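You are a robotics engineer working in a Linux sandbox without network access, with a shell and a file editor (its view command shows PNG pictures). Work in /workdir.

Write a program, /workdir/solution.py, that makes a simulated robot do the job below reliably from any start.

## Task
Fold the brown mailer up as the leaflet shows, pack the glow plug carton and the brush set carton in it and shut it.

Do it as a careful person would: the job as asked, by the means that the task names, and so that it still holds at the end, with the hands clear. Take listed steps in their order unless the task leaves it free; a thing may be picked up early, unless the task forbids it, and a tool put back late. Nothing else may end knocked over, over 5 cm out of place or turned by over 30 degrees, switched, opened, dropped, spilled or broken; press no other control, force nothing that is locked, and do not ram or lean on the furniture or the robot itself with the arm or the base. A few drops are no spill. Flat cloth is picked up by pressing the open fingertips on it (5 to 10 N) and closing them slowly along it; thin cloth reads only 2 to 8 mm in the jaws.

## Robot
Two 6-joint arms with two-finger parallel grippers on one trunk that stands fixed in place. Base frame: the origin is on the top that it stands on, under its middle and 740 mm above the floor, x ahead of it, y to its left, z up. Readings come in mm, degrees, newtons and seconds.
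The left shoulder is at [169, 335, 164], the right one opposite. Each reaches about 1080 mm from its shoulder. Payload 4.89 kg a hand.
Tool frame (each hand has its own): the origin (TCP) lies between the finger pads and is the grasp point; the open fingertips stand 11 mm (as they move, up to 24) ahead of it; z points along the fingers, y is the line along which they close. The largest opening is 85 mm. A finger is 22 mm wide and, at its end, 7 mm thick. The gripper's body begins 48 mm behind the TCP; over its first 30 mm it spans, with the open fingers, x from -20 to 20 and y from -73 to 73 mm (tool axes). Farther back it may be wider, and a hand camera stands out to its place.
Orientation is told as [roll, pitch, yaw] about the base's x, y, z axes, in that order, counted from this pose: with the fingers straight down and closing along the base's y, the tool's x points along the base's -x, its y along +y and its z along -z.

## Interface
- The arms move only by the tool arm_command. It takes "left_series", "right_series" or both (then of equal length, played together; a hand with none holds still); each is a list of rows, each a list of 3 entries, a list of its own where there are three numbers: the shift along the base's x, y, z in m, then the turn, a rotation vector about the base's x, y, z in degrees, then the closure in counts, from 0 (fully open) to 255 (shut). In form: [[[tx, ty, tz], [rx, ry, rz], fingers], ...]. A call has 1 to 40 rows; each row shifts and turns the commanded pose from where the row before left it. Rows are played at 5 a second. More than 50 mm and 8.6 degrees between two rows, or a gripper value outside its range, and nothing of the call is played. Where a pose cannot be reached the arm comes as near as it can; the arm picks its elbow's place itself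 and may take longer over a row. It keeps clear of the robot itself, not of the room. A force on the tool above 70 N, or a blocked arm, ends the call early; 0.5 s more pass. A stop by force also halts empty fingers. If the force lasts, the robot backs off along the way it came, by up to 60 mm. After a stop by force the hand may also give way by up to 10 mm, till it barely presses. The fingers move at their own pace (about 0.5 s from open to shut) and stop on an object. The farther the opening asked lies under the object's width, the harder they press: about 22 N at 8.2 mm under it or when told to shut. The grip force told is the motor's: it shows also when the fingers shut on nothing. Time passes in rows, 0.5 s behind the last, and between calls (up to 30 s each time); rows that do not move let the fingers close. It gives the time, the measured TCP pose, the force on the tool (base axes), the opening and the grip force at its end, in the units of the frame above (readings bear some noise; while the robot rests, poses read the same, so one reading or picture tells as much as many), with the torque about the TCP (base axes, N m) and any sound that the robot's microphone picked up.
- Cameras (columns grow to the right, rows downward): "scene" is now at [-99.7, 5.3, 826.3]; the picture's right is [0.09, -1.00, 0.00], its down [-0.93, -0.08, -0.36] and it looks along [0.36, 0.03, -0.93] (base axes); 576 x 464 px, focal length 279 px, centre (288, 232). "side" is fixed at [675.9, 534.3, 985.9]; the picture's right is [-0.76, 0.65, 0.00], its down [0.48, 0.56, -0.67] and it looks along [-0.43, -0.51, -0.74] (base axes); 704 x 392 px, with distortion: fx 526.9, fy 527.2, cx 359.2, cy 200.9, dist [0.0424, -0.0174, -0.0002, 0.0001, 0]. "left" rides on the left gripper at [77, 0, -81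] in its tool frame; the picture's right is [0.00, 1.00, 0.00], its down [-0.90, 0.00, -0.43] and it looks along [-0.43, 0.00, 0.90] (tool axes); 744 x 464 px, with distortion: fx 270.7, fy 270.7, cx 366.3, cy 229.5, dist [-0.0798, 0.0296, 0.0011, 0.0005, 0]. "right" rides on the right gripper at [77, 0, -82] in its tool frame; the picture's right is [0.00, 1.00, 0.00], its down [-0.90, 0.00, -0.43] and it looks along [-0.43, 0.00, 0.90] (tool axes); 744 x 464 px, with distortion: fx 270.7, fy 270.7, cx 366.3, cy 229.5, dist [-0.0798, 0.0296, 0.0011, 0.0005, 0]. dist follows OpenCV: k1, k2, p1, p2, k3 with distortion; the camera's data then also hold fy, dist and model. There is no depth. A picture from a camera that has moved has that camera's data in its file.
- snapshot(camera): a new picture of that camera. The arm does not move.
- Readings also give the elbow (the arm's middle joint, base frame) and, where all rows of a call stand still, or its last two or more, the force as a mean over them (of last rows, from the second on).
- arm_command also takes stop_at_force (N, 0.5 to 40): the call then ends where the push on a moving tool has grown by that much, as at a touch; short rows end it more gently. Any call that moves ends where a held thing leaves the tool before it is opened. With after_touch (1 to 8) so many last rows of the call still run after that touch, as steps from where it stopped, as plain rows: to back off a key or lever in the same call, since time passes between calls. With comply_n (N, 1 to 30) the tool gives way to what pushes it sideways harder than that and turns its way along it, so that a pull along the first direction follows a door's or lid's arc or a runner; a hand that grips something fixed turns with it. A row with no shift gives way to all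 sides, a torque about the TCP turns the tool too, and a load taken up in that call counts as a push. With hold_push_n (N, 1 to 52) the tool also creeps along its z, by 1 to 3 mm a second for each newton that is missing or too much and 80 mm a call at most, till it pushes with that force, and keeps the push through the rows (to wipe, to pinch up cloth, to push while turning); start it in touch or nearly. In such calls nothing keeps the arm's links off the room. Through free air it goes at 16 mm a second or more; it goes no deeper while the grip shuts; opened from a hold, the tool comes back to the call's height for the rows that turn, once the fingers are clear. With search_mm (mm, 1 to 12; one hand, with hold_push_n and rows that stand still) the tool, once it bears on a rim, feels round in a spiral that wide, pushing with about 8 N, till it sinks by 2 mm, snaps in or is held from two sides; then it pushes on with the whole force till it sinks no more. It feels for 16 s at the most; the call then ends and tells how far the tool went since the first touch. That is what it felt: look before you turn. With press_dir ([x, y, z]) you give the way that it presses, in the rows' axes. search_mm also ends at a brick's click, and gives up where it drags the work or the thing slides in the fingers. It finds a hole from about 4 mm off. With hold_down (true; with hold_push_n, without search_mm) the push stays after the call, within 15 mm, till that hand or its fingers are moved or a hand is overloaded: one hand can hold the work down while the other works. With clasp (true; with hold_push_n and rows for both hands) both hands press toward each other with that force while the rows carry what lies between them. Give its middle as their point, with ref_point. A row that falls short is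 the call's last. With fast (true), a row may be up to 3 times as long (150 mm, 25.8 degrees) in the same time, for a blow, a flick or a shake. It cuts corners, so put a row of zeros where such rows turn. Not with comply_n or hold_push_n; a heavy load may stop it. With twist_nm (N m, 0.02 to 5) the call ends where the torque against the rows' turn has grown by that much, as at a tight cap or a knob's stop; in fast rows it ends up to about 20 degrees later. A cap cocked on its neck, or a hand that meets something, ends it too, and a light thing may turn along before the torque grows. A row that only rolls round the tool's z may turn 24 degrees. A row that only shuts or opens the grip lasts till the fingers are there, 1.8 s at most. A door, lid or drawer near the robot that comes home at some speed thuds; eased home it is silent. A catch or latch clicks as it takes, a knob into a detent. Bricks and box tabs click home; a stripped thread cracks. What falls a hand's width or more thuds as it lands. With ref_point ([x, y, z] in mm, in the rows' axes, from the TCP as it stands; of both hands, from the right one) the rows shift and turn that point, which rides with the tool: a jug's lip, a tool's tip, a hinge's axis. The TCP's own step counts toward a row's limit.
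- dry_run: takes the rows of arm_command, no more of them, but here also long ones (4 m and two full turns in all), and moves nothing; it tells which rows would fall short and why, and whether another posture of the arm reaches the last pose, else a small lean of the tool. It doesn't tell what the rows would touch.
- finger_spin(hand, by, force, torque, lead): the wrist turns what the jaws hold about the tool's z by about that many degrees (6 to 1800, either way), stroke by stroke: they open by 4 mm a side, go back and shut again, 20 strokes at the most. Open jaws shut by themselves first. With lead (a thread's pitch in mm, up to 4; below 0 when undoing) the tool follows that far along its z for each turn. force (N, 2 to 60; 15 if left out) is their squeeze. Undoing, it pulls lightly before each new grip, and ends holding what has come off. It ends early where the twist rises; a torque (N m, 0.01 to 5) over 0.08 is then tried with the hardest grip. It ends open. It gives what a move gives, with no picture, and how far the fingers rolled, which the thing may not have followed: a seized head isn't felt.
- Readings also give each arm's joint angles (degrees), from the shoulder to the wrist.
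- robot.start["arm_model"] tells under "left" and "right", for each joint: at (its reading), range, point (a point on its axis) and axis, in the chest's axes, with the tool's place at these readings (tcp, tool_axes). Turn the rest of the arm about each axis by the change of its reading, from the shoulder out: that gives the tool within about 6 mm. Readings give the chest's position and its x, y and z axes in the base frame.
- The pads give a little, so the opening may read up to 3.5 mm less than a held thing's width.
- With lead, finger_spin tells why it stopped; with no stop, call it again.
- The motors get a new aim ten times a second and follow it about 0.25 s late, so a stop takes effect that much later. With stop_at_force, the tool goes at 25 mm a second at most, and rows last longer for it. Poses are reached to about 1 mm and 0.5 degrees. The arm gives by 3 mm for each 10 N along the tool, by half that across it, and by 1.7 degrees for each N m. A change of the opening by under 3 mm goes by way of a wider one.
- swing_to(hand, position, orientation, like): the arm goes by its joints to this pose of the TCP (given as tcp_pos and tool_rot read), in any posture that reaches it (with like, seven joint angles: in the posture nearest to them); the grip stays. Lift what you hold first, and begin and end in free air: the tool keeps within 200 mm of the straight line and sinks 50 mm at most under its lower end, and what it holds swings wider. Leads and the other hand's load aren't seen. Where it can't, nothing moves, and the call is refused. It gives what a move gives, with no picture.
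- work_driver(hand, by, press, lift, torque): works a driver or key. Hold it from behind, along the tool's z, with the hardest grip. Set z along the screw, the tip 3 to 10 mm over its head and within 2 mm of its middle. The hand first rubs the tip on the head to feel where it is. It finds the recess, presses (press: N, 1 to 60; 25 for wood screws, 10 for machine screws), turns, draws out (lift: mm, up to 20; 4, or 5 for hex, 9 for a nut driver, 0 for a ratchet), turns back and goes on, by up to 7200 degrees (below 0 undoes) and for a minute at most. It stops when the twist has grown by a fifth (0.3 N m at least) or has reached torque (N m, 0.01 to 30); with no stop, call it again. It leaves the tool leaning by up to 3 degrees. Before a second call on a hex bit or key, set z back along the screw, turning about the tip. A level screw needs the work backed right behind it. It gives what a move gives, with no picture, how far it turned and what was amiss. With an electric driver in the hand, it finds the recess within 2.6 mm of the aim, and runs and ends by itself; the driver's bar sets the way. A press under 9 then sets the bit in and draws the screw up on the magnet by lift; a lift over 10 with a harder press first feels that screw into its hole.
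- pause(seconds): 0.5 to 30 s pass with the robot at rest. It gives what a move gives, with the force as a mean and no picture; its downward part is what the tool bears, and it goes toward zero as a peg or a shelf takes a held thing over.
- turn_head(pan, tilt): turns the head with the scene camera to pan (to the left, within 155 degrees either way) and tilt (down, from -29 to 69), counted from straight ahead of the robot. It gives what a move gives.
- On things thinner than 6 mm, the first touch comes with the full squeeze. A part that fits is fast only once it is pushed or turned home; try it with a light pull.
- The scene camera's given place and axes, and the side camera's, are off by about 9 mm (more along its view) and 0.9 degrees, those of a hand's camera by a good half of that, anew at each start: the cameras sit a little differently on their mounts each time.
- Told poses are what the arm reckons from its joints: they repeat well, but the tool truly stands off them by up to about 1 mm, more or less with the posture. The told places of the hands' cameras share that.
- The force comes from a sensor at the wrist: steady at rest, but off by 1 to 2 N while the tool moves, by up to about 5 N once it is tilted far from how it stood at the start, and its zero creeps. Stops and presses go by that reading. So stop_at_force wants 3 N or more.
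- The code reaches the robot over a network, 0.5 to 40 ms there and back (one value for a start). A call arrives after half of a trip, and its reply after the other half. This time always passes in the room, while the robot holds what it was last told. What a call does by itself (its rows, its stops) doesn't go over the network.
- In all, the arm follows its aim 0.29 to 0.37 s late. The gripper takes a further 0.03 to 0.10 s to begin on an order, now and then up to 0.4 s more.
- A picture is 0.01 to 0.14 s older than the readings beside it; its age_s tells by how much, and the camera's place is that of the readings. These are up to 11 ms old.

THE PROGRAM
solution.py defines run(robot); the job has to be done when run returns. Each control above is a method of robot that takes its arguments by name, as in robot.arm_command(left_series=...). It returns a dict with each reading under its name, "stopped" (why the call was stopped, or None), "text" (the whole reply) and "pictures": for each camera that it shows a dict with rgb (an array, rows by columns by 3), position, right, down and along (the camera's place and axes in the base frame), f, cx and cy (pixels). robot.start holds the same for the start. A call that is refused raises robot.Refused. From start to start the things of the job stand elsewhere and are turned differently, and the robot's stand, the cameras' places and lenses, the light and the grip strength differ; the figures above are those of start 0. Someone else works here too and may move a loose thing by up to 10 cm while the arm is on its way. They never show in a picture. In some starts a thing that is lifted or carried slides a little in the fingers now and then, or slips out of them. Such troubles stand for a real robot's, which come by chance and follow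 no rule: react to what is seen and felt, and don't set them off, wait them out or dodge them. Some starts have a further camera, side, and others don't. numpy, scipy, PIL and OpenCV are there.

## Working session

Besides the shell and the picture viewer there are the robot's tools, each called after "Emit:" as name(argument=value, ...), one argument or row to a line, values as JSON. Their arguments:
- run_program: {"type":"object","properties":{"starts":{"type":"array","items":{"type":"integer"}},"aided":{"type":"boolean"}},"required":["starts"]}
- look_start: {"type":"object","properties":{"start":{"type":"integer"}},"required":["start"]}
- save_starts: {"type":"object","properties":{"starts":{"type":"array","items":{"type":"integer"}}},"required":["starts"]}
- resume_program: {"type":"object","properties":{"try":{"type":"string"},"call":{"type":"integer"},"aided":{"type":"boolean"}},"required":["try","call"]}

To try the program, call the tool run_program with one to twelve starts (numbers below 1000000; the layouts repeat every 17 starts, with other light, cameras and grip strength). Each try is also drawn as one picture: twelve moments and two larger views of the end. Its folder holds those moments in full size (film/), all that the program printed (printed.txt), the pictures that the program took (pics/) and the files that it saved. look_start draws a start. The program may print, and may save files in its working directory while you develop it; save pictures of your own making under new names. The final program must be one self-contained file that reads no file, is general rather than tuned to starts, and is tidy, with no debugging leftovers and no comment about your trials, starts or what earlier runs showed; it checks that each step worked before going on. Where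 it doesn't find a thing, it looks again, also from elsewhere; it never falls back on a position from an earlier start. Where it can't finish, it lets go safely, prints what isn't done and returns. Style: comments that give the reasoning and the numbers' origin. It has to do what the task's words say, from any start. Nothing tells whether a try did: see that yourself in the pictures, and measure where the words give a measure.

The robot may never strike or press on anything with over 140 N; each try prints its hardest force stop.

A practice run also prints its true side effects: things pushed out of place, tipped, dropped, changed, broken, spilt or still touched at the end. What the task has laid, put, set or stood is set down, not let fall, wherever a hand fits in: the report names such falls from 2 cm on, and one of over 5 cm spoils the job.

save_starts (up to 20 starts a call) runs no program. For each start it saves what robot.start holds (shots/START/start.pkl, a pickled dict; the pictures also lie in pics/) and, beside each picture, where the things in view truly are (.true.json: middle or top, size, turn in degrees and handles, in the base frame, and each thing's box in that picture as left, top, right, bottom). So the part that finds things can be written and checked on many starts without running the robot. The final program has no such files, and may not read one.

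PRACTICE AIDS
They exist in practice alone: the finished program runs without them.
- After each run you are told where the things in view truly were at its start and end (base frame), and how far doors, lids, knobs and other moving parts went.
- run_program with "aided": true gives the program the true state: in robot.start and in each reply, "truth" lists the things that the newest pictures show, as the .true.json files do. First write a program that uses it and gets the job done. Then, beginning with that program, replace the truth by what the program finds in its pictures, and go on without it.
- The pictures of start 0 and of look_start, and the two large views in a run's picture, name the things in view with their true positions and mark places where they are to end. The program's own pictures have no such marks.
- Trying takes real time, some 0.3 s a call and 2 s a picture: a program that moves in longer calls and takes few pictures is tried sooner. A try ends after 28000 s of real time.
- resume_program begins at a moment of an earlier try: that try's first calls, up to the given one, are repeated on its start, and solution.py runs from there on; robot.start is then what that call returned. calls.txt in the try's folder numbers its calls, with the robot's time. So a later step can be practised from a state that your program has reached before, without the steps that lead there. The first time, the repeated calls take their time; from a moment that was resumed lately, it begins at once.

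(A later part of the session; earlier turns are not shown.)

View /workdir/pics/m0.png

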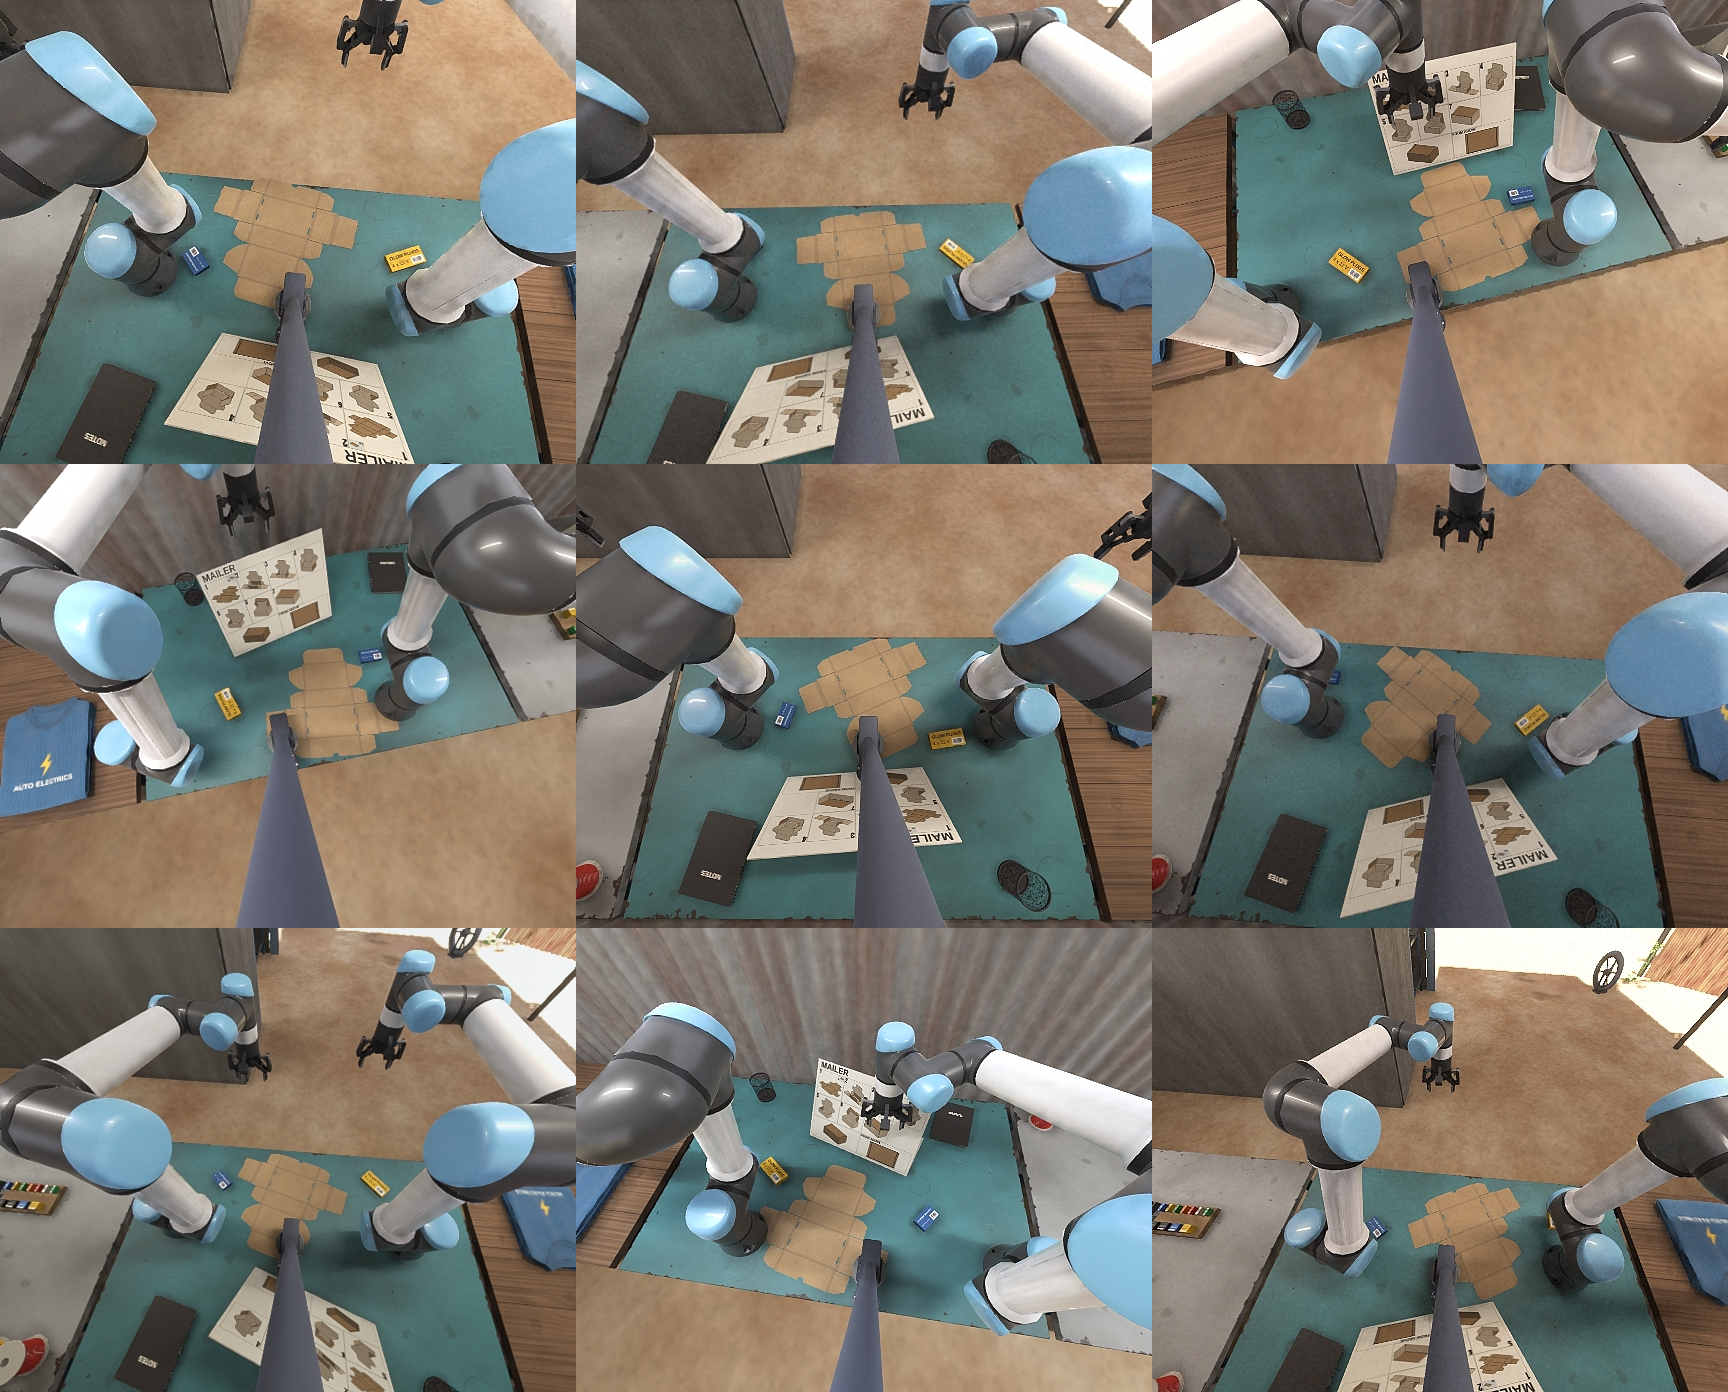

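View /workdir/pics/m1.png

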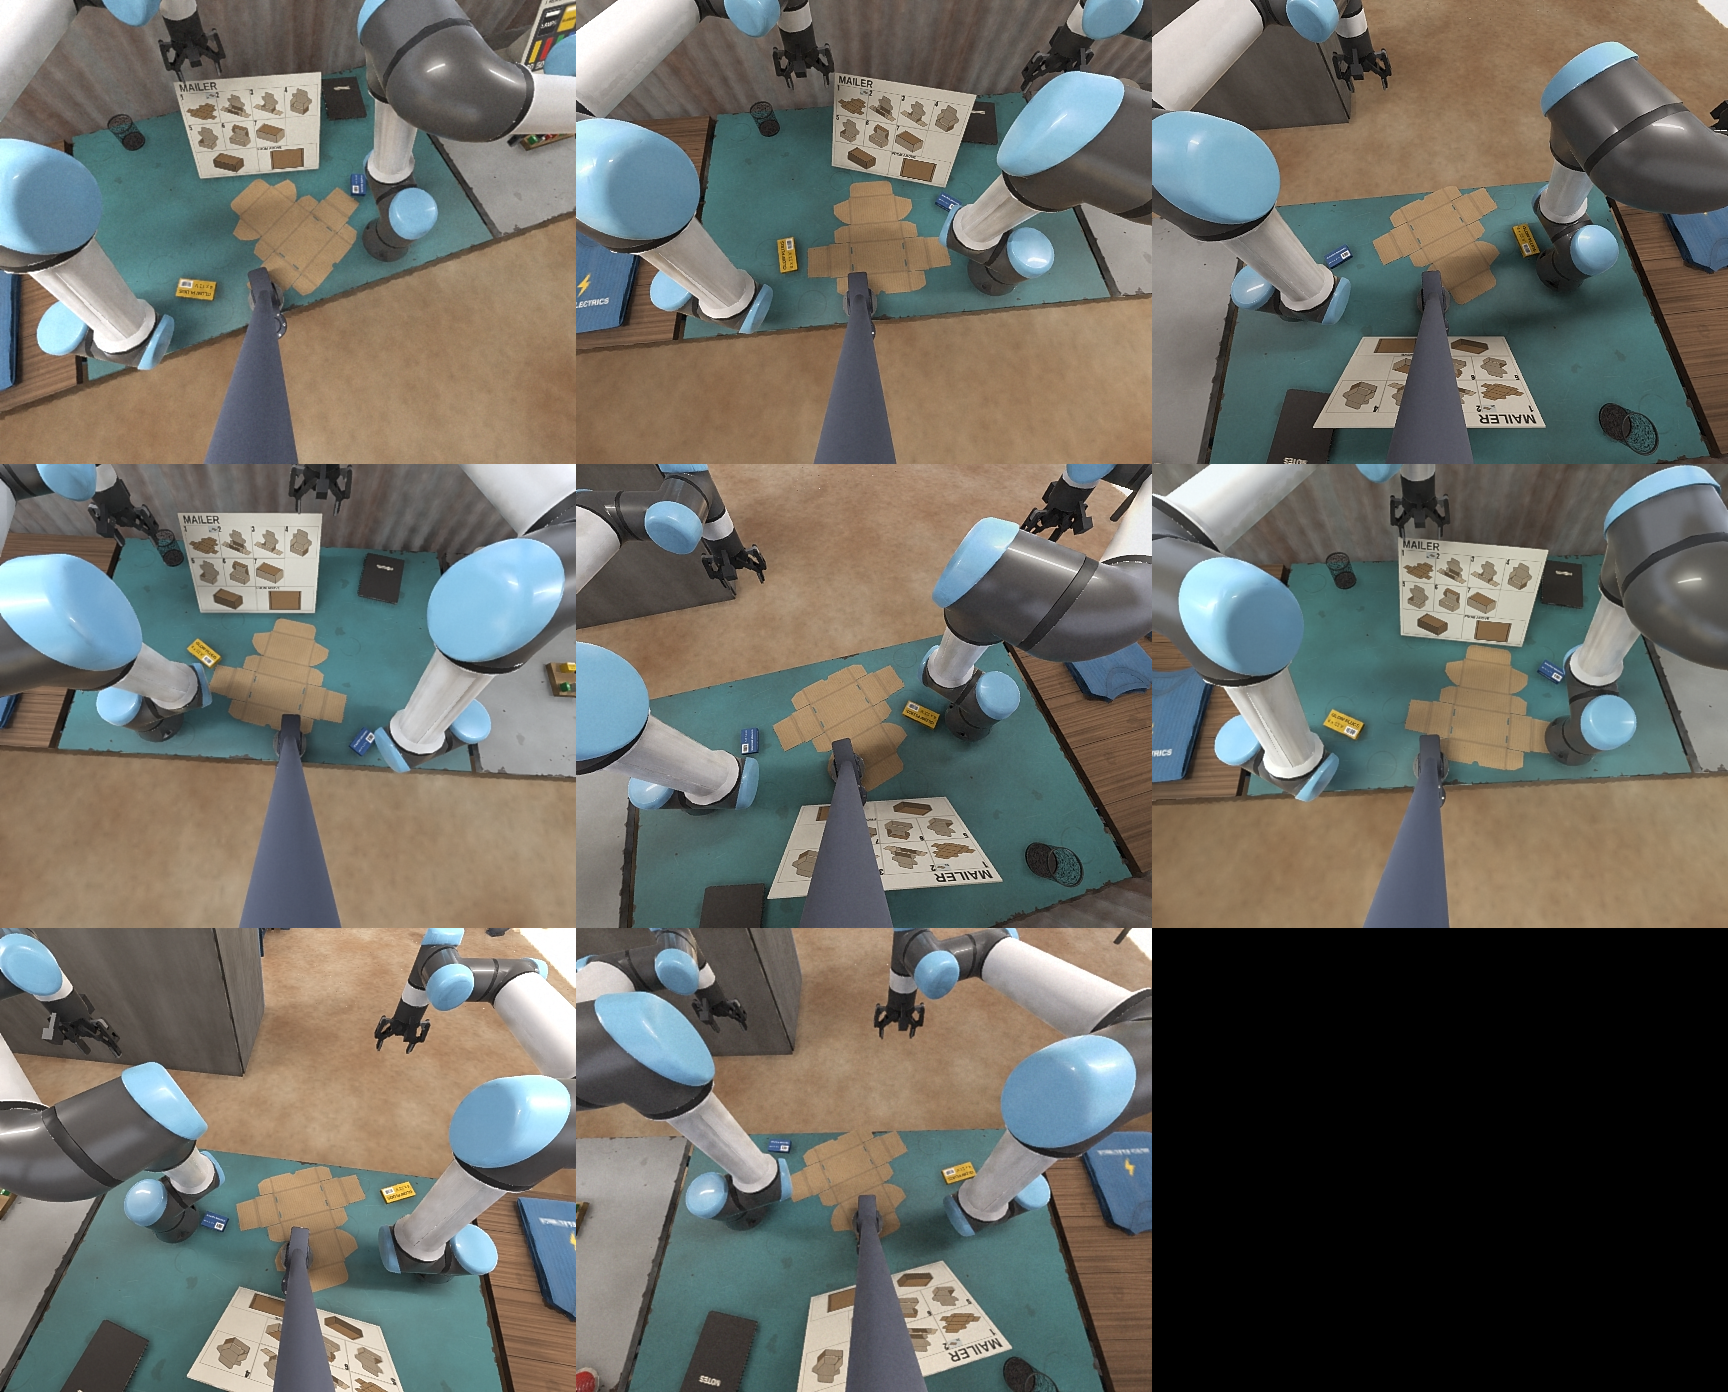

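```bash
cd /workdir; python3 -c "
import json,glob,pickle
for i in range(17):
    T={}
    for f in glob.glob(f'shots/{i}/pics/*.true.json'):
        for t in json.load(open(f))['things']: T[t['name']]=t
    d=pickle.load(open(f'shots/{i}/start.pkl','rb'))
    print('==',i,list(d['pictures']),d['left_tcp_pos'],d['left_tool_rot'],d['right_tcp_pos'],d['right_tool_rot'],d['head pan, tilt'],d['chest position'], d['arm_model']['left']['point'][0],d['arm_model']['right']['point'][0])
    for n,t in T.items():
        print('   ',n,{k:v for k,v in t.items() if k not in('name','box','moves','now','shut_open','tilt','foot_top_z')})
"
```

```text
== 0 ['scene', 'right', 'left', 'side'] [412.2, 654.9, 330.4] [-0.1, 0.0, 0.2] [549.2, -115.3, 336.4] [0.0, 0.0, 0.0] [5.0, 68.8] [-0.1, -0.0, 164.0] [60.0, 420.0, 0.0] [60.0, -420.0, 0.0]
    brown mailer {'centre': [277.0, 49.0, 2.0], 'size': [181.0, 108.0, 3.0], 'yaw': 80.0}
    glow plug carton {'centre': [171.0, -321.0, 9.0], 'size': [110.0, 52.0, 18.0], 'yaw': -67.0}
    brown mailer inside {'top': [273.0, 49.0, 3.0], 'size': [137.0, 81.0], 'yaw': 80.0}
    brush set carton {'centre': [103.0, 297.0, 10.0], 'size': [78.0, 48.0, 19.0], 'yaw': 42.0}
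    brown mailer left front ear {'centre': [340.0, -76.0, 2.0], 'handles': [[333.0, -93.0, 2.0]], 'axis': [-0.98, 0.18, 0.0], 'pivot': [347.0, -53.0, 2.0]}
    brown mailer front wall {'centre': [362.0, 33.0, 2.0], 'axis': [-0.18, -0.98, 0.0], 'pivot': [330.0, 39.0, 2.0]}
    brown mailer left outer wall {'centre': [254.0, -73.0, 2.0], 'axis': [-0.98, 0.18, 0.0], 'pivot': [260.0, -41.0, 2.0]}
== 1 ['scene', 'right', 'left', 'side'] [402.7, 822.7, 234.3] [0.1, 0.0, 0.0] [530.5, -183.4, 295.8] [0.0, 0.0, -0.1] [-0.4, 64.8] [0.1, 0.0, 164.0] [60.0, 420.0, 0.0] [60.0, -420.0, 0.0]
    brown mailer {'centre': [244.0, 5.0, 2.0], 'size': [181.0, 108.0, 3.0], 'yaw': 96.0}
    glow plug carton {'centre': [192.0, -322.0, 9.0], 'size': [110.0, 52.0, 18.0], 'yaw': 45.0}
    brown mailer inside {'top': [240.0, 5.0, 3.0], 'size': [137.0, 81.0], 'yaw': 96.0}
    brush set carton {'centre': [224.0, 393.0, 10.0], 'size': [78.0, 48.0, 19.0], 'yaw': -39.0}
    brown mailer left front ear {'centre': [341.0, -96.0, 2.0], 'handles': [[339.0, -114.0, 2.0]], 'axis': [-0.99, -0.11, 0.0], 'pivot': [340.0, -72.0, 2.0]}
    brown mailer left inner wall {'centre': [266.0, -188.0, 2.0], 'handles': [[268.0, -212.0, 2.0]], 'axis': [-0.99, -0.11, 0.0], 'pivot': [262.0, -156.0, 2.0]}
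    brown mailer left wall top {'centre': [262.0, -153.0, 2.0], 'axis': [-0.99, -0.11, 0.0], 'pivot': [261.0, -149.0, 2.0]}
    brown mailer left outer wall {'centre': [258.0, -117.0, 2.0], 'axis': [-0.99, -0.11, 0.0], 'pivot': [254.0, -85.0, 2.0]}
    brown mailer front wall {'centre': [329.0, 15.0, 2.0], 'axis': [0.11, -0.99, 0.0], 'pivot': [297.0, 11.0, 2.0]}
== 2 ['scene', 'right', 'left', 'side'] [382.2, -67.3, 277.0] [0.0, 0.1, 0.1] [138.2, -785.2, 270.2] [-0.2, -0.1, 0.1] [-13.9, 70.2] [0.0, -0.1, 163.9] [60.0, 420.0, 0.0] [60.0, -420.0, 0.0]
    brown mailer {'centre': [120.0, -174.0, 2.0], 'size': [181.0, 108.0, 3.0], 'yaw': -84.0}
    glow plug carton {'centre': [137.0, 196.0, 9.0], 'size': [110.0, 52.0, 18.0], 'yaw': -138.0}
    brown mailer inside {'top': [124.0, -174.0, 3.0], 'size': [137.0, 81.0], 'yaw': -84.0}
    brush set carton {'centre': [231.0, -367.0, 10.0], 'size': [78.0, 48.0, 19.0], 'yaw': 88.0}
    leaflet {'centre': [510.0, -193.0, 133.0], 'size': [420.0, 193.0, 265.0], 'yaw': -88.0}
    brown mailer tuck flap {'centre': [371.0, -146.0, 2.0], 'handles': [[392.0, -144.0, 2.0]], 'axis': [0.11, -0.99, 0.0], 'pivot': [342.0, -149.0, 2.0]}
    brown mailer left lid wing {'centre': [279.0, -52.0, 2.0], 'handles': [[287.0, -27.0, 2.0]], 'axis': [0.99, 0.11, 0.0], 'pivot': [280.0, -76.0, 2.0]}
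    brown mailer lid {'centre': [290.0, -155.0, 2.0], 'axis': [0.11, -0.99, 0.0], 'pivot': [238.0, -161.0, 2.0]}
    brown mailer left back ear {'centre': [192.0, -54.0, 2.0], 'handles': [[186.0, -37.0, 2.0]], 'axis': [0.99, 0.11, 0.0], 'pivot': [197.0, -78.0, 2.0]}
    brown mailer back wall {'centre': [206.0, -165.0, 2.0], 'axis': [0.11, -0.99, 0.0], 'pivot': [174.0, -168.0, 2.0]}
    brown mailer right lid wing {'centre': [302.0, -258.0, 2.0], 'handles': [[315.0, -281.0, 2.0]], 'axis': [-0.99, -0.11, 0.0], 'pivot': [298.0, -234.0, 2.0]}
    brown mailer right back ear {'centre': [217.0, -275.0, 2.0], 'handles': [[215.0, -294.0, 2.0]], 'axis': [-0.99, -0.11, 0.0], 'pivot': [216.0, -251.0, 2.0]}
    brown mailer left outer wall {'centre': [106.0, -51.0, 2.0], 'axis': [0.99, 0.11, 0.0], 'pivot': [110.0, -84.0, 2.0]}
    brown mailer left wall top {'centre': [102.0, -16.0, 2.0], 'axis': [0.99, 0.11, 0.0], 'pivot': [103.0, -19.0, 2.0]}
    brown mailer left inner wall {'centre': [98.0, 19.0, 2.0], 'handles': [[96.0, 43.0, 2.0]], 'axis': [0.99, 0.11, 0.0], 'pivot': [102.0, -13.0, 2.0]}
    brown mailer right outer wall {'centre': [134.0, -297.0, 2.0], 'axis': [-0.99, -0.11, 0.0], 'pivot': [130.0, -264.0, 2.0]}
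== 3 ['scene', 'right', 'left', 'side'] [560.1, -25.6, 327.7] [-0.1, 0.0, 0.1] [175.1, -815.2, 300.4] [0.0, 0.0, 0.0] [-11.9, 71.7] [-0.0, 0.0, 164.0] [60.0, 420.0, 0.0] [60.0, -420.0, 0.0]
    brown mailer {'centre': [35.0, -178.0, 2.0], 'size': [181.0, 108.0, 3.0], 'yaw': -97.0}
    glow plug carton {'centre': [168.0, 168.0, 9.0], 'size': [110.0, 52.0, 18.0], 'yaw': 19.0}
    brown mailer inside {'top': [39.0, -179.0, 3.0], 'size': [137.0, 81.0], 'yaw': -97.0}
    brush set carton {'centre': [247.0, -380.0, 10.0], 'size': [78.0, 48.0, 19.0], 'yaw': -92.0}
    leaflet {'centre': [495.0, -60.0, 133.0], 'size': [420.0, 193.0, 265.0], 'yaw': -76.0}
    pen pot {'centre': [660.0, 250.0, 49.0], 'size': [80.0, 80.0, 98.0], 'yaw': -90.0}
== 4 ['scene', 'right', 'left', 'side'] [392.3, 638.1, 408.7] [0.0, 0.0, 0.0] [405.9, -589.7, 359.6] [0.0, 0.0, 0.0] [0.8, 71.7] [-0.0, -0.2, 164.2] [60.0, 420.0, 0.0] [60.0, -420.0, 0.0]
    brown mailer {'centre': [242.0, 14.0, 2.0], 'size': [181.0, 108.0, 3.0], 'yaw': 114.0}
    glow plug carton {'centre': [21.0, -252.0, 9.0], 'size': [110.0, 52.0, 18.0], 'yaw': -81.0}
    brown mailer inside {'top': [238.0, 13.0, 3.0], 'size': [137.0, 81.0], 'yaw': 114.0}
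    brush set carton {'centre': [99.0, 272.0, 10.0], 'size': [78.0, 48.0, 19.0], 'yaw': 163.0}
== 5 ['scene', 'right', 'left', 'side'] [277.4, 895.9, 338.4] [0.0, 0.0, 0.0] [474.4, -7.3, 325.6] [0.0, 0.0, 0.0] [4.3, 71.7] [0.1, 0.0, 164.0] [60.0, 420.0, 0.0] [60.0, -420.0, 0.0]
    brown mailer {'centre': [175.0, 55.0, 2.0], 'size': [181.0, 108.0, 3.0], 'yaw': 54.0}
    glow plug carton {'centre': [99.0, -287.0, 9.0], 'size': [110.0, 52.0, 18.0], 'yaw': 131.0}
    brown mailer inside {'top': [172.0, 57.0, 3.0], 'size': [137.0, 81.0], 'yaw': 54.0}
    brush set carton {'centre': [205.0, 428.0, 10.0], 'size': [78.0, 48.0, 19.0], 'yaw': 87.0}
    brown mailer right front ear {'centre': [310.0, 94.0, 2.0], 'handles': [[318.0, 111.0, 2.0]], 'axis': [0.81, -0.59, 0.0], 'pivot': [298.0, 74.0, 2.0]}
    brown mailer front wall {'centre': [245.0, 4.0, 2.0], 'axis': [-0.59, -0.81, 0.0], 'pivot': [219.0, 23.0, 2.0]}
    brown mailer right outer wall {'centre': [249.0, 154.0, 2.0], 'axis': [0.81, -0.59, 0.0], 'pivot': [229.0, 128.0, 2.0]}
    brown mailer right wall top {'centre': [270.0, 183.0, 2.0], 'axis': [0.81, -0.59, 0.0], 'pivot': [268.0, 180.0, 2.0]}
    brown mailer right inner wall {'centre': [291.0, 212.0, 2.0], 'handles': [[305.0, 231.0, 2.0]], 'axis': [0.81, -0.59, 0.0], 'pivot': [272.0, 186.0, 2.0]}
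    brown mailer left front ear {'centre': [178.0, -85.0, 2.0], 'handles': [[164.0, -98.0, 2.0]], 'axis': [-0.81, 0.59, 0.0], 'pivot': [194.0, -67.0, 2.0]}
== 6 ['scene', 'right', 'left', 'side'] [529.3, 185.4, 289.3] [0.0, 0.0, 0.0] [582.1, -245.3, 332.4] [0.0, 0.0, 0.0] [4.8, 61.3] [-0.0, 0.0, 164.0] [60.0, 420.0, 0.0] [60.0, -420.0, 0.0]
    brown mailer {'centre': [236.0, 11.0, 2.0], 'size': [181.0, 108.0, 3.0], 'yaw': 74.0}
    glow plug carton {'centre': [267.0, -333.0, 9.0], 'size': [110.0, 52.0, 18.0], 'yaw': -135.0}
    brown mailer inside {'top': [232.0, 12.0, 3.0], 'size': [137.0, 81.0], 'yaw': 74.0}
    brush set carton {'centre': [226.0, 299.0, 10.0], 'size': [78.0, 48.0, 19.0], 'yaw': -132.0}
    brown mailer right front ear {'centre': [348.0, 95.0, 2.0], 'handles': [[349.0, 113.0, 2.0]], 'axis': [0.96, -0.27, 0.0], 'pivot': [343.0, 71.0, 2.0]}
    brown mailer right inner wall {'centre': [289.0, 198.0, 2.0], 'handles': [[296.0, 222.0, 2.0]], 'axis': [0.96, -0.27, 0.0], 'pivot': [280.0, 167.0, 2.0]}
    brown mailer right wall top {'centre': [279.0, 164.0, 2.0], 'axis': [0.96, -0.27, 0.0], 'pivot': [278.0, 161.0, 2.0]}
    brown mailer right outer wall {'centre': [269.0, 130.0, 2.0], 'axis': [0.96, -0.27, 0.0], 'pivot': [261.0, 98.0, 2.0]}
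    brown mailer front wall {'centre': [319.0, -13.0, 2.0], 'axis': [-0.27, -0.96, 0.0], 'pivot': [288.0, -4.0, 2.0]}
== 7 ['scene', 'right', 'left', 'side'] [160.9, 801.9, 241.2] [0.0, 0.0, 0.0] [388.9, 3.1, 232.5] [0.0, 0.1, 0.2] [7.4, 60.4] [0.2, -0.1, 164.1] [60.0, 420.0, 0.0] [60.0, -420.0, 0.0]
    brown mailer {'centre': [62.0, 178.0, 2.0], 'size': [181.0, 108.0, 3.0], 'yaw': -102.0}
    glow plug carton {'centre': [291.0, 394.0, 9.0], 'size': [110.0, 52.0, 18.0], 'yaw': -128.0}
    brown mailer inside {'top': [66.0, 177.0, 3.0], 'size': [137.0, 81.0], 'yaw': -102.0}
    brush set carton {'centre': [188.0, -169.0, 10.0], 'size': [78.0, 48.0, 19.0], 'yaw': -38.0}
    leaflet {'centre': [495.0, 74.0, 133.0], 'size': [420.0, 193.0, 265.0], 'yaw': -109.0}
    brown mailer tuck flap {'centre': [309.0, 125.0, 2.0], 'handles': [[330.0, 121.0, 2.0]], 'axis': [-0.21, -0.98, 0.0], 'pivot': [281.0, 131.0, 2.0]}
    brown mailer right lid wing {'centre': [208.0, 41.0, 2.0], 'handles': [[213.0, 15.0, 2.0]], 'axis': [-0.98, 0.21, 0.0], 'pivot': [212.0, 65.0, 2.0]}
    brown mailer lid {'centre': [230.0, 142.0, 2.0], 'axis': [-0.21, -0.98, 0.0], 'pivot': [179.0, 153.0, 2.0]}
    brown mailer right back ear {'centre': [122.0, 51.0, 2.0], 'handles': [[114.0, 34.0, 2.0]], 'axis': [-0.98, 0.21, 0.0], 'pivot': [129.0, 74.0, 2.0]}
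    brown mailer left lid wing {'centre': [251.0, 243.0, 2.0], 'handles': [[267.0, 265.0, 2.0]], 'axis': [0.98, -0.21, 0.0], 'pivot': [245.0, 220.0, 2.0]}
    brown mailer back wall {'centre': [147.0, 160.0, 2.0], 'axis': [-0.21, -0.98, 0.0], 'pivot': [115.0, 167.0, 2.0]}
    brown mailer left back ear {'centre': [169.0, 269.0, 2.0], 'handles': [[169.0, 288.0, 2.0]], 'axis': [0.98, -0.21, 0.0], 'pivot': [166.0, 245.0, 2.0]}
    notebook {'centre': [610.0, -270.0, 7.0], 'size': [155.0, 210.0, 13.0], 'yaw': -102.0}
    brown mailer right outer wall {'centre': [36.0, 57.0, 2.0], 'axis': [-0.98, 0.21, 0.0], 'pivot': [43.0, 89.0, 2.0]}
    brown mailer right inner wall {'centre': [21.0, -12.0, 2.0], 'handles': [[16.0, -36.0, 2.0]], 'axis': [-0.98, 0.21, 0.0], 'pivot': [28.0, 19.0, 2.0]}
== 8 ['scene', 'right', 'left', 'side'] [643.4, 76.0, 269.4] [0.0, 0.0, 0.0] [291.5, -894.3, 315.1] [0.0, 0.0, 0.0] [4.8, 56.8] [-0.1, 0.1, 164.2] [60.0, 420.0, 0.0] [60.0, -420.0, 0.0]
    brown mailer {'centre': [214.0, -66.0, 2.0], 'size': [181.0, 108.0, 3.0], 'yaw': 116.0}
    glow plug carton {'centre': [247.0, -419.0, 9.0], 'size': [110.0, 52.0, 18.0], 'yaw': 176.0}
    brown mailer inside {'top': [210.0, -68.0, 3.0], 'size': [137.0, 81.0], 'yaw': 116.0}
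    brush set carton {'centre': [132.0, 274.0, 10.0], 'size': [78.0, 48.0, 19.0], 'yaw': -132.0}
== 9 ['scene', 'right', 'left', 'side'] [560.2, -13.7, 316.5] [0.0, 0.0, 0.0] [152.0, -793.8, 242.5] [0.1, 0.0, 0.1] [-19.5, 68.8] [-0.0, -0.0, 164.2] [60.0, 420.0, 0.0] [60.0, -420.0, 0.0]
    brown mailer {'centre': [134.0, -173.0, 2.0], 'size': [181.0, 108.0, 3.0], 'yaw': -60.0}
    glow plug carton {'centre': [95.0, 190.0, 9.0], 'size': [110.0, 52.0, 18.0], 'yaw': 65.0}
    brown mailer inside {'top': [137.0, -171.0, 3.0], 'size': [137.0, 81.0], 'yaw': -60.0}
    brush set carton {'centre': [271.0, -415.0, 10.0], 'size': [78.0, 48.0, 19.0], 'yaw': 157.0}
    leaflet {'centre': [521.0, -126.0, 133.0], 'size': [420.0, 193.0, 265.0], 'yaw': -103.0}
    brown mailer tuck flap {'centre': [353.0, -47.0, 2.0], 'handles': [[371.0, -36.0, 2.0]], 'axis': [0.5, -0.87, 0.0], 'pivot': [328.0, -61.0, 2.0]}
    brown mailer right lid wing {'centre': [334.0, -177.0, 2.0], 'handles': [[355.0, -193.0, 2.0]], 'axis': [-0.87, -0.5, 0.0], 'pivot': [321.0, -157.0, 2.0]}
    brown mailer lid {'centre': [282.0, -87.0, 2.0], 'axis': [0.5, -0.87, 0.0], 'pivot': [237.0, -114.0, 2.0]}
    pen pot {'centre': [710.0, 300.0, 49.0], 'size': [80.0, 80.0, 98.0], 'yaw': -90.0}
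== 10 ['scene', 'right', 'left', 'side'] [554.3, 85.4, 309.7] [0.0, 0.1, 0.0] [490.8, -543.2, 300.1] [0.1, -0.1, -0.2] [-6.0, 67.8] [-0.0, -0.1, 164.0] [60.0, 420.0, 0.0] [60.0, -420.0, 0.0]
    brown mailer {'centre': [142.0, -71.0, 2.0], 'size': [181.0, 108.0, 3.0], 'yaw': -90.0}
    glow plug carton {'centre': [173.0, 218.0, 9.0], 'size': [110.0, 52.0, 18.0], 'yaw': 7.0}
    brown mailer inside {'top': [146.0, -71.0, 3.0], 'size': [137.0, 81.0], 'yaw': -90.0}
    brush set carton {'centre': [308.0, -332.0, 10.0], 'size': [78.0, 48.0, 19.0], 'yaw': -130.0}
    notebook {'centre': [660.0, -520.0, 7.0], 'size': [155.0, 210.0, 13.0], 'yaw': -102.0}
    leaflet {'centre': [531.0, -168.0, 133.0], 'size': [420.0, 193.0, 265.0], 'yaw': -108.0}
    pen pot {'centre': [710.0, 300.0, 49.0], 'size': [80.0, 80.0, 98.0], 'yaw': -90.0}
    brown mailer tuck flap {'centre': [395.0, -72.0, 2.0], 'handles': [[416.0, -73.0, 2.0]], 'axis': [0.0, -1.0, 0.0], 'pivot': [366.0, -72.0, 2.0]}
    brown mailer left lid wing {'centre': [314.0, 31.0, 2.0], 'handles': [[325.0, 55.0, 2.0]], 'axis': [1.0, 0.0, 0.0], 'pivot': [313.0, 7.0, 2.0]}
    brown mailer lid {'centre': [314.0, -72.0, 2.0], 'axis': [0.0, -1.0, 0.0], 'pivot': [261.0, -72.0, 2.0]}
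== 11 ['scene', 'right', 'left', 'side'] [584.2, 126.7, 304.6] [0.0, 0.0, 0.0] [276.3, -732.2, 276.1] [0.0, 0.0, 0.0] [-6.7, 68.2] [0.1, 0.0, 164.1] [60.0, 420.0, 0.0] [60.0, -420.0, 0.0]
    brown mailer {'centre': [265.0, -36.0, 2.0], 'size': [181.0, 108.0, 3.0], 'yaw': 112.0}
    glow plug carton {'centre': [169.0, -330.0, 9.0], 'size': [110.0, 52.0, 18.0], 'yaw': -170.0}
    brown mailer inside {'top': [261.0, -38.0, 3.0], 'size': [137.0, 81.0], 'yaw': 112.0}
    brush set carton {'centre': [178.0, 301.0, 10.0], 'size': [78.0, 48.0, 19.0], 'yaw': -63.0}
    brown mailer front wall {'centre': [345.0, -3.0, 2.0], 'axis': [0.38, -0.92, 0.0], 'pivot': [315.0, -16.0, 2.0]}
    brown mailer right front ear {'centre': [302.0, 99.0, 2.0], 'handles': [[291.0, 114.0, 2.0]], 'axis': [0.92, 0.38, 0.0], 'pivot': [313.0, 78.0, 2.0]}
    brown mailer left front ear {'centre': [386.0, -107.0, 2.0], 'handles': [[389.0, -125.0, 2.0]], 'axis': [-0.92, -0.38, 0.0], 'pivot': [379.0, -84.0, 2.0]}
== 12 ['scene', 'right', 'left', 'side'] [489.8, 440.1, 277.3] [0.0, 0.0, -0.2] [559.3, -38.3, 335.2] [0.0, -0.1, 0.0] [3.1, 71.7] [0.1, 0.2, 164.2] [60.0, 420.0, 0.0] [60.0, -420.0, 0.0]
    brown mailer {'centre': [168.0, 50.0, 2.0], 'size': [181.0, 108.0, 3.0], 'yaw': -101.0}
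    glow plug carton {'centre': [295.0, 311.0, 9.0], 'size': [110.0, 52.0, 18.0], 'yaw': -126.0}
    brown mailer inside {'top': [172.0, 50.0, 3.0], 'size': [137.0, 81.0], 'yaw': -101.0}
    brush set carton {'centre': [22.0, -226.0, 10.0], 'size': [78.0, 48.0, 19.0], 'yaw': -38.0}
    leaflet {'centre': [571.0, 148.0, 133.0], 'size': [420.0, 193.0, 265.0], 'yaw': -87.0}
    pen pot {'centre': [710.0, 500.0, 49.0], 'size': [80.0, 80.0, 98.0], 'yaw': -90.0}
    brown mailer tuck flap {'centre': [416.0, 2.0, 2.0], 'handles': [[437.0, -2.0, 2.0]], 'axis': [-0.19, -0.98, 0.0], 'pivot': [388.0, 8.0, 2.0]}
    brown mailer lid {'centre': [337.0, 18.0, 2.0], 'axis': [-0.19, -0.98, 0.0], 'pivot': [285.0, 28.0, 2.0]}
    brown mailer right lid wing {'centre': [317.0, -84.0, 2.0], 'handles': [[323.0, -109.0, 2.0]], 'axis': [-0.98, 0.19, 0.0], 'pivot': [320.0, -60.0, 2.0]}
    brown mailer left lid wing {'centre': [356.0, 119.0, 2.0], 'handles': [[371.0, 141.0, 2.0]], 'axis': [0.98, -0.19, 0.0], 'pivot': [350.0, 96.0, 2.0]}
    brown mailer left inner wall {'centre': [206.0, 241.0, 2.0], 'handles': [[210.0, 265.0, 2.0]], 'axis': [0.98, -0.19, 0.0], 'pivot': [199.0, 210.0, 2.0]}
    notebook {'centre': [660.0, -320.0, 7.0], 'size': [155.0, 210.0, 13.0], 'yaw': -102.0}
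== 13 ['scene', 'right', 'left', 'side'] [538.8, 156.4, 273.5] [0.0, 0.0, 0.0] [406.4, -641.1, 339.2] [0.0, 0.0, 0.0] [-14.9, 67.4] [0.1, -0.0, 164.1] [60.0, 420.0, 0.0] [60.0, -420.0, 0.0]
    brown mailer {'centre': [214.0, -26.0, 2.0], 'size': [181.0, 108.0, 3.0], 'yaw': 105.0}
    glow plug carton {'centre': [112.0, -272.0, 9.0], 'size': [110.0, 52.0, 18.0], 'yaw': 48.0}
    brown mailer inside {'top': [210.0, -27.0, 3.0], 'size': [137.0, 81.0], 'yaw': 105.0}
    brush set carton {'centre': [166.0, 279.0, 10.0], 'size': [78.0, 48.0, 19.0], 'yaw': 174.0}
    brown mailer right front ear {'centre': [267.0, 104.0, 2.0], 'handles': [[258.0, 120.0, 2.0]], 'axis': [0.96, 0.26, 0.0], 'pivot': [275.0, 81.0, 2.0]}
    brown mailer front wall {'centre': [297.0, -3.0, 2.0], 'axis': [0.26, -0.96, 0.0], 'pivot': [266.0, -12.0, 2.0]}
    brown mailer left front ear {'centre': [325.0, -111.0, 2.0], 'handles': [[326.0, -129.0, 2.0]], 'axis': [-0.96, -0.26, 0.0], 'pivot': [321.0, -87.0, 2.0]}
== 14 ['scene', 'right', 'left', 'side'] [561.1, -0.8, 306.7] [0.0, 0.0, 0.1] [163.6, -803.1, 262.5] [0.1, 0.1, 0.2] [-2.2, 69.3] [0.0, 0.0, 164.0] [60.0, 420.0, 0.0] [60.0, -420.0, 0.0]
    brown mailer {'centre': [119.0, -154.0, 2.0], 'size': [181.0, 108.0, 3.0], 'yaw': -103.0}
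    glow plug carton {'centre': [140.0, 260.0, 9.0], 'size': [110.0, 52.0, 18.0], 'yaw': -116.0}
    brown mailer inside {'top': [123.0, -155.0, 3.0], 'size': [137.0, 81.0], 'yaw': -103.0}
    brush set carton {'centre': [289.0, -406.0, 10.0], 'size': [78.0, 48.0, 19.0], 'yaw': -130.0}
    leaflet {'centre': [519.0, -133.0, 133.0], 'size': [420.0, 193.0, 265.0], 'yaw': -99.0}
    brown mailer left lid wing {'centre': [309.0, -90.0, 2.0], 'handles': [[324.0, -69.0, 2.0]], 'axis': [0.98, -0.22, 0.0], 'pivot': [302.0, -113.0, 2.0]}
    brown mailer tuck flap {'centre': [365.0, -209.0, 2.0], 'handles': [[386.0, -213.0, 2.0]], 'axis': [-0.22, -0.98, 0.0], 'pivot': [337.0, -202.0, 2.0]}
    pen pot {'centre': [710.0, 300.0, 49.0], 'size': [80.0, 80.0, 98.0], 'yaw': -90.0}
== 15 ['scene', 'right', 'left', 'side'] [406.3, 603.7, 386.9] [0.0, 0.0, 0.0] [632.7, -225.6, 315.5] [0.1, 0.0, 0.0] [7.7, 61.7] [-0.1, -0.1, 164.1] [60.0, 420.0, 0.0] [60.0, -420.0, 0.0]
    brown mailer {'centre': [188.0, 6.0, 2.0], 'size': [181.0, 108.0, 3.0], 'yaw': 113.0}
    glow plug carton {'centre': [266.0, -332.0, 9.0], 'size': [110.0, 52.0, 18.0], 'yaw': 114.0}
    brown mailer inside {'top': [185.0, 5.0, 3.0], 'size': [137.0, 81.0], 'yaw': 113.0}
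    brush set carton {'centre': [73.0, 288.0, 10.0], 'size': [78.0, 48.0, 19.0], 'yaw': -100.0}
== 16 ['scene', 'right', 'left', 'side'] [623.7, 447.7, 242.9] [0.0, 0.0, 0.0] [551.1, -106.1, 266.5] [0.0, 0.0, 0.1] [-1.2, 68.4] [0.2, 0.0, 163.8] [60.0, 420.0, 0.0] [60.0, -420.0, 0.0]
    brown mailer {'centre': [213.0, 68.0, 2.0], 'size': [181.0, 108.0, 3.0], 'yaw': 114.0}
    glow plug carton {'centre': [167.0, -331.0, 9.0], 'size': [110.0, 52.0, 18.0], 'yaw': 106.0}
    brown mailer inside {'top': [209.0, 66.0, 3.0], 'size': [137.0, 81.0], 'yaw': 114.0}
    brush set carton {'centre': [291.0, 323.0, 10.0], 'size': [78.0, 48.0, 19.0], 'yaw': -96.0}
    brown mailer left front ear {'centre': [336.0, 1.0, 2.0], 'handles': [[340.0, -17.0, 2.0]], 'axis': [-0.91, -0.41, 0.0], 'pivot': [328.0, 23.0, 2.0]}
    brown mailer left inner wall {'centre': [292.0, -110.0, 2.0], 'handles': [[302.0, -132.0, 2.0]], 'axis': [-0.91, -0.41, 0.0], 'pivot': [279.0, -81.0, 2.0]}
    brown mailer left wall top {'centre': [278.0, -78.0, 2.0], 'axis': [-0.91, -0.41, 0.0], 'pivot': [276.0, -75.0, 2.0]}
    brown mailer left outer wall {'centre': [263.0, -45.0, 2.0], 'axis': [-0.91, -0.41, 0.0], 'pivot': [250.0, -15.0, 2.0]}
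    brown mailer front wall {'centre': [291.0, 103.0, 2.0], 'axis': [0.41, -0.91, 0.0], 'pivot': [262.0, 90.0, 2.0]}
```

```bash
cd /workdir; python3 -c "
from PIL import Image
W=Image.new('RGB',(704*2,392*3))
for k,i in enumerate([1,3,4,5,10,15]): W.paste(Image.open(f'shots/{i}/pics/000_side.png'),((k%2)*704,(k//2)*392))
W.save('pics/m0.png')
"
```

```text
(no output)
```

View /workdir/pics/m0.png

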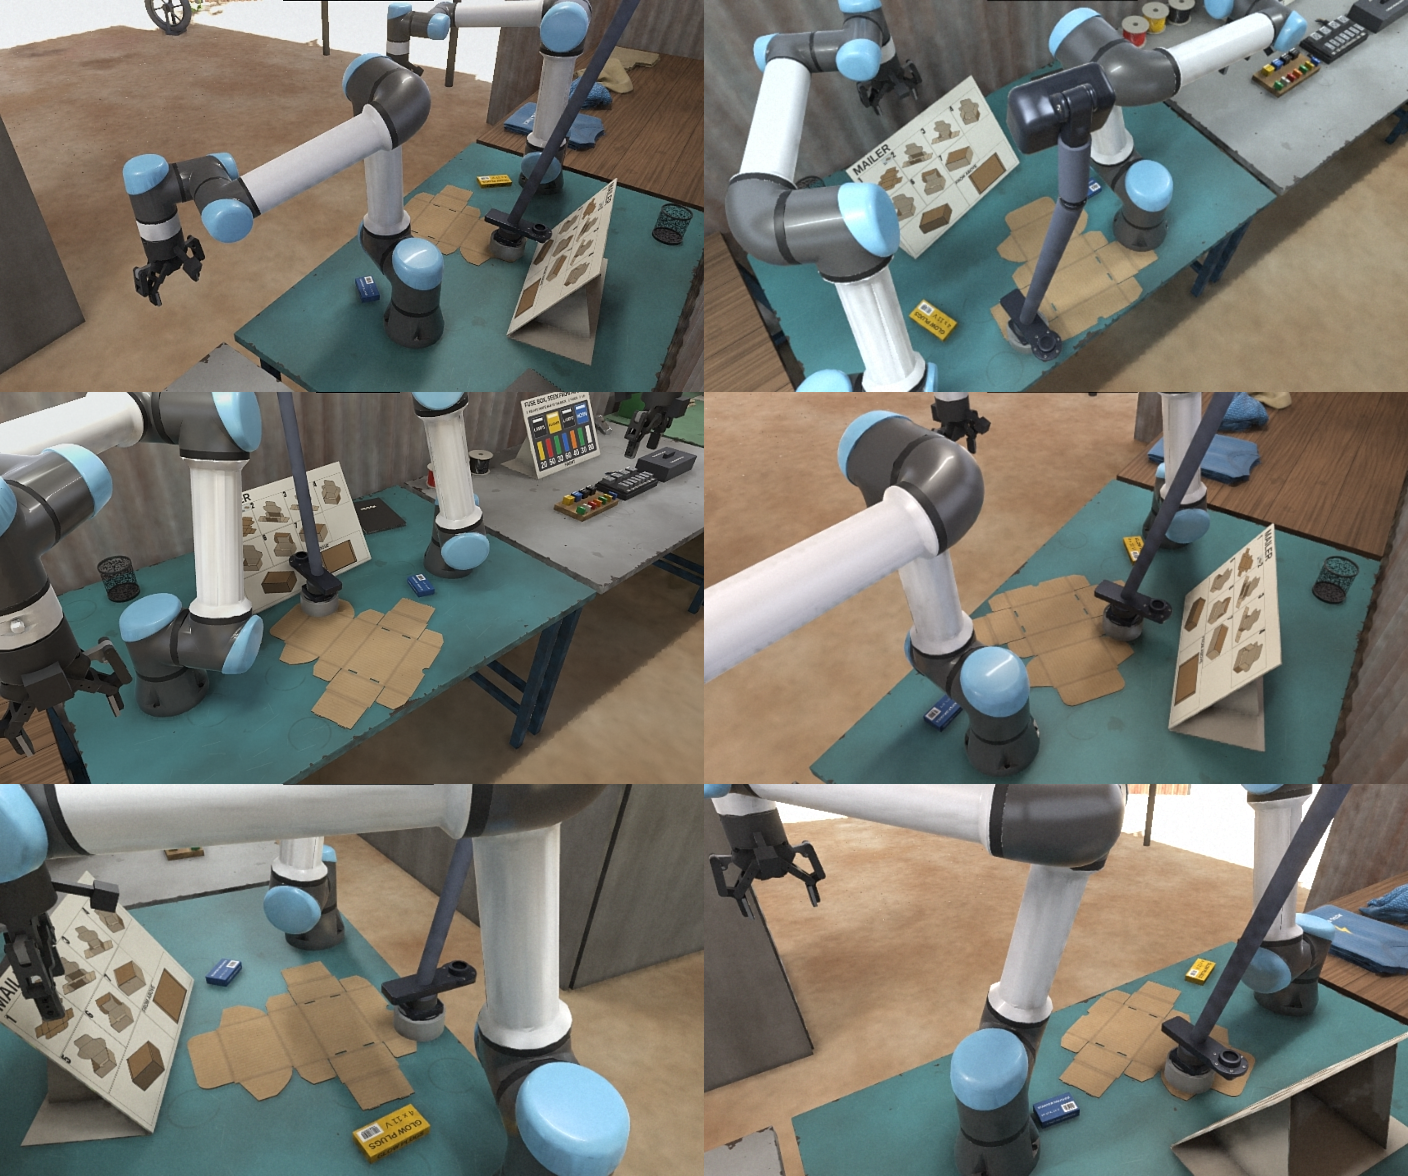

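```bash
cd /workdir; cat > solution.py <<'EOF'
import numpy as np, os, sys
from scipy.spatial.transform import Rotation as Rot
R0=np.diag([-1.,1,-1])
def rpy2R(r): return Rot.from_euler('xyz',r,degrees=True).as_matrix()@R0
def R2rpy(R): return Rot.from_matrix(R@R0).as_euler('xyz',degrees=True)
def run(robot):
    print(os.getcwd(), os.listdir('.'), sys.version)
    print([a for a in dir(robot) if not a.startswith('_')])
    st={'r':robot.start}
    def go(h,p,R,g=0):
        p0=np.array(st['r'][h+'_tcp_pos']);Ra=rpy2R(st['r'][h+'_tool_rot'])
        d=np.array(p)-p0; rv=Rot.from_matrix(R@Ra.T).as_rotvec(degrees=True)
        n=int(max(1,np.linalg.norm(d)/40,np.linalg.norm(rv)/8))+1
        rows=[[list(d/n/1000),list(rv/n),g]]*n
        st['r']=robot.arm_command(**{h+'_series':rows})
        print(st['r']['text']); print(list(st['r'].keys()), list(st['r'].get('pictures',{})))
    c=np.array([531,-168,133.]); a=np.radians(-18)
    fw=np.array([np.cos(a),np.sin(a),0]); lf=np.array([-np.sin(a),np.cos(a),0])
    R=rpy2R([0,-25,-18])
    n=-fw*np.cos(np.radians(30))+np.array([0,0,1])*np.sin(np.radians(30))
    up=fw*np.sin(np.radians(30))+np.array([0,0,1])*np.cos(np.radians(30))
    go('left',[330,85,350],R)
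    for s,u,d in [(0,0,260),(130,30,170),(0,30,170),(-130,30,170),(-100,-50,170),(100,-50,170)]:
        cam=c+lf*s+up*u+n*d
        p=cam-R@np.array([77,0,-81])
        go('left',p,R)
        r=robot.snapshot(camera='left')
    go('left',[250,-70,250],rpy2R([0,0,0]))
    go('left',[250,-70,200],rpy2R([0,20,0]))
    robot.snapshot(camera='left')
EOF
```

```text
(no output)
```

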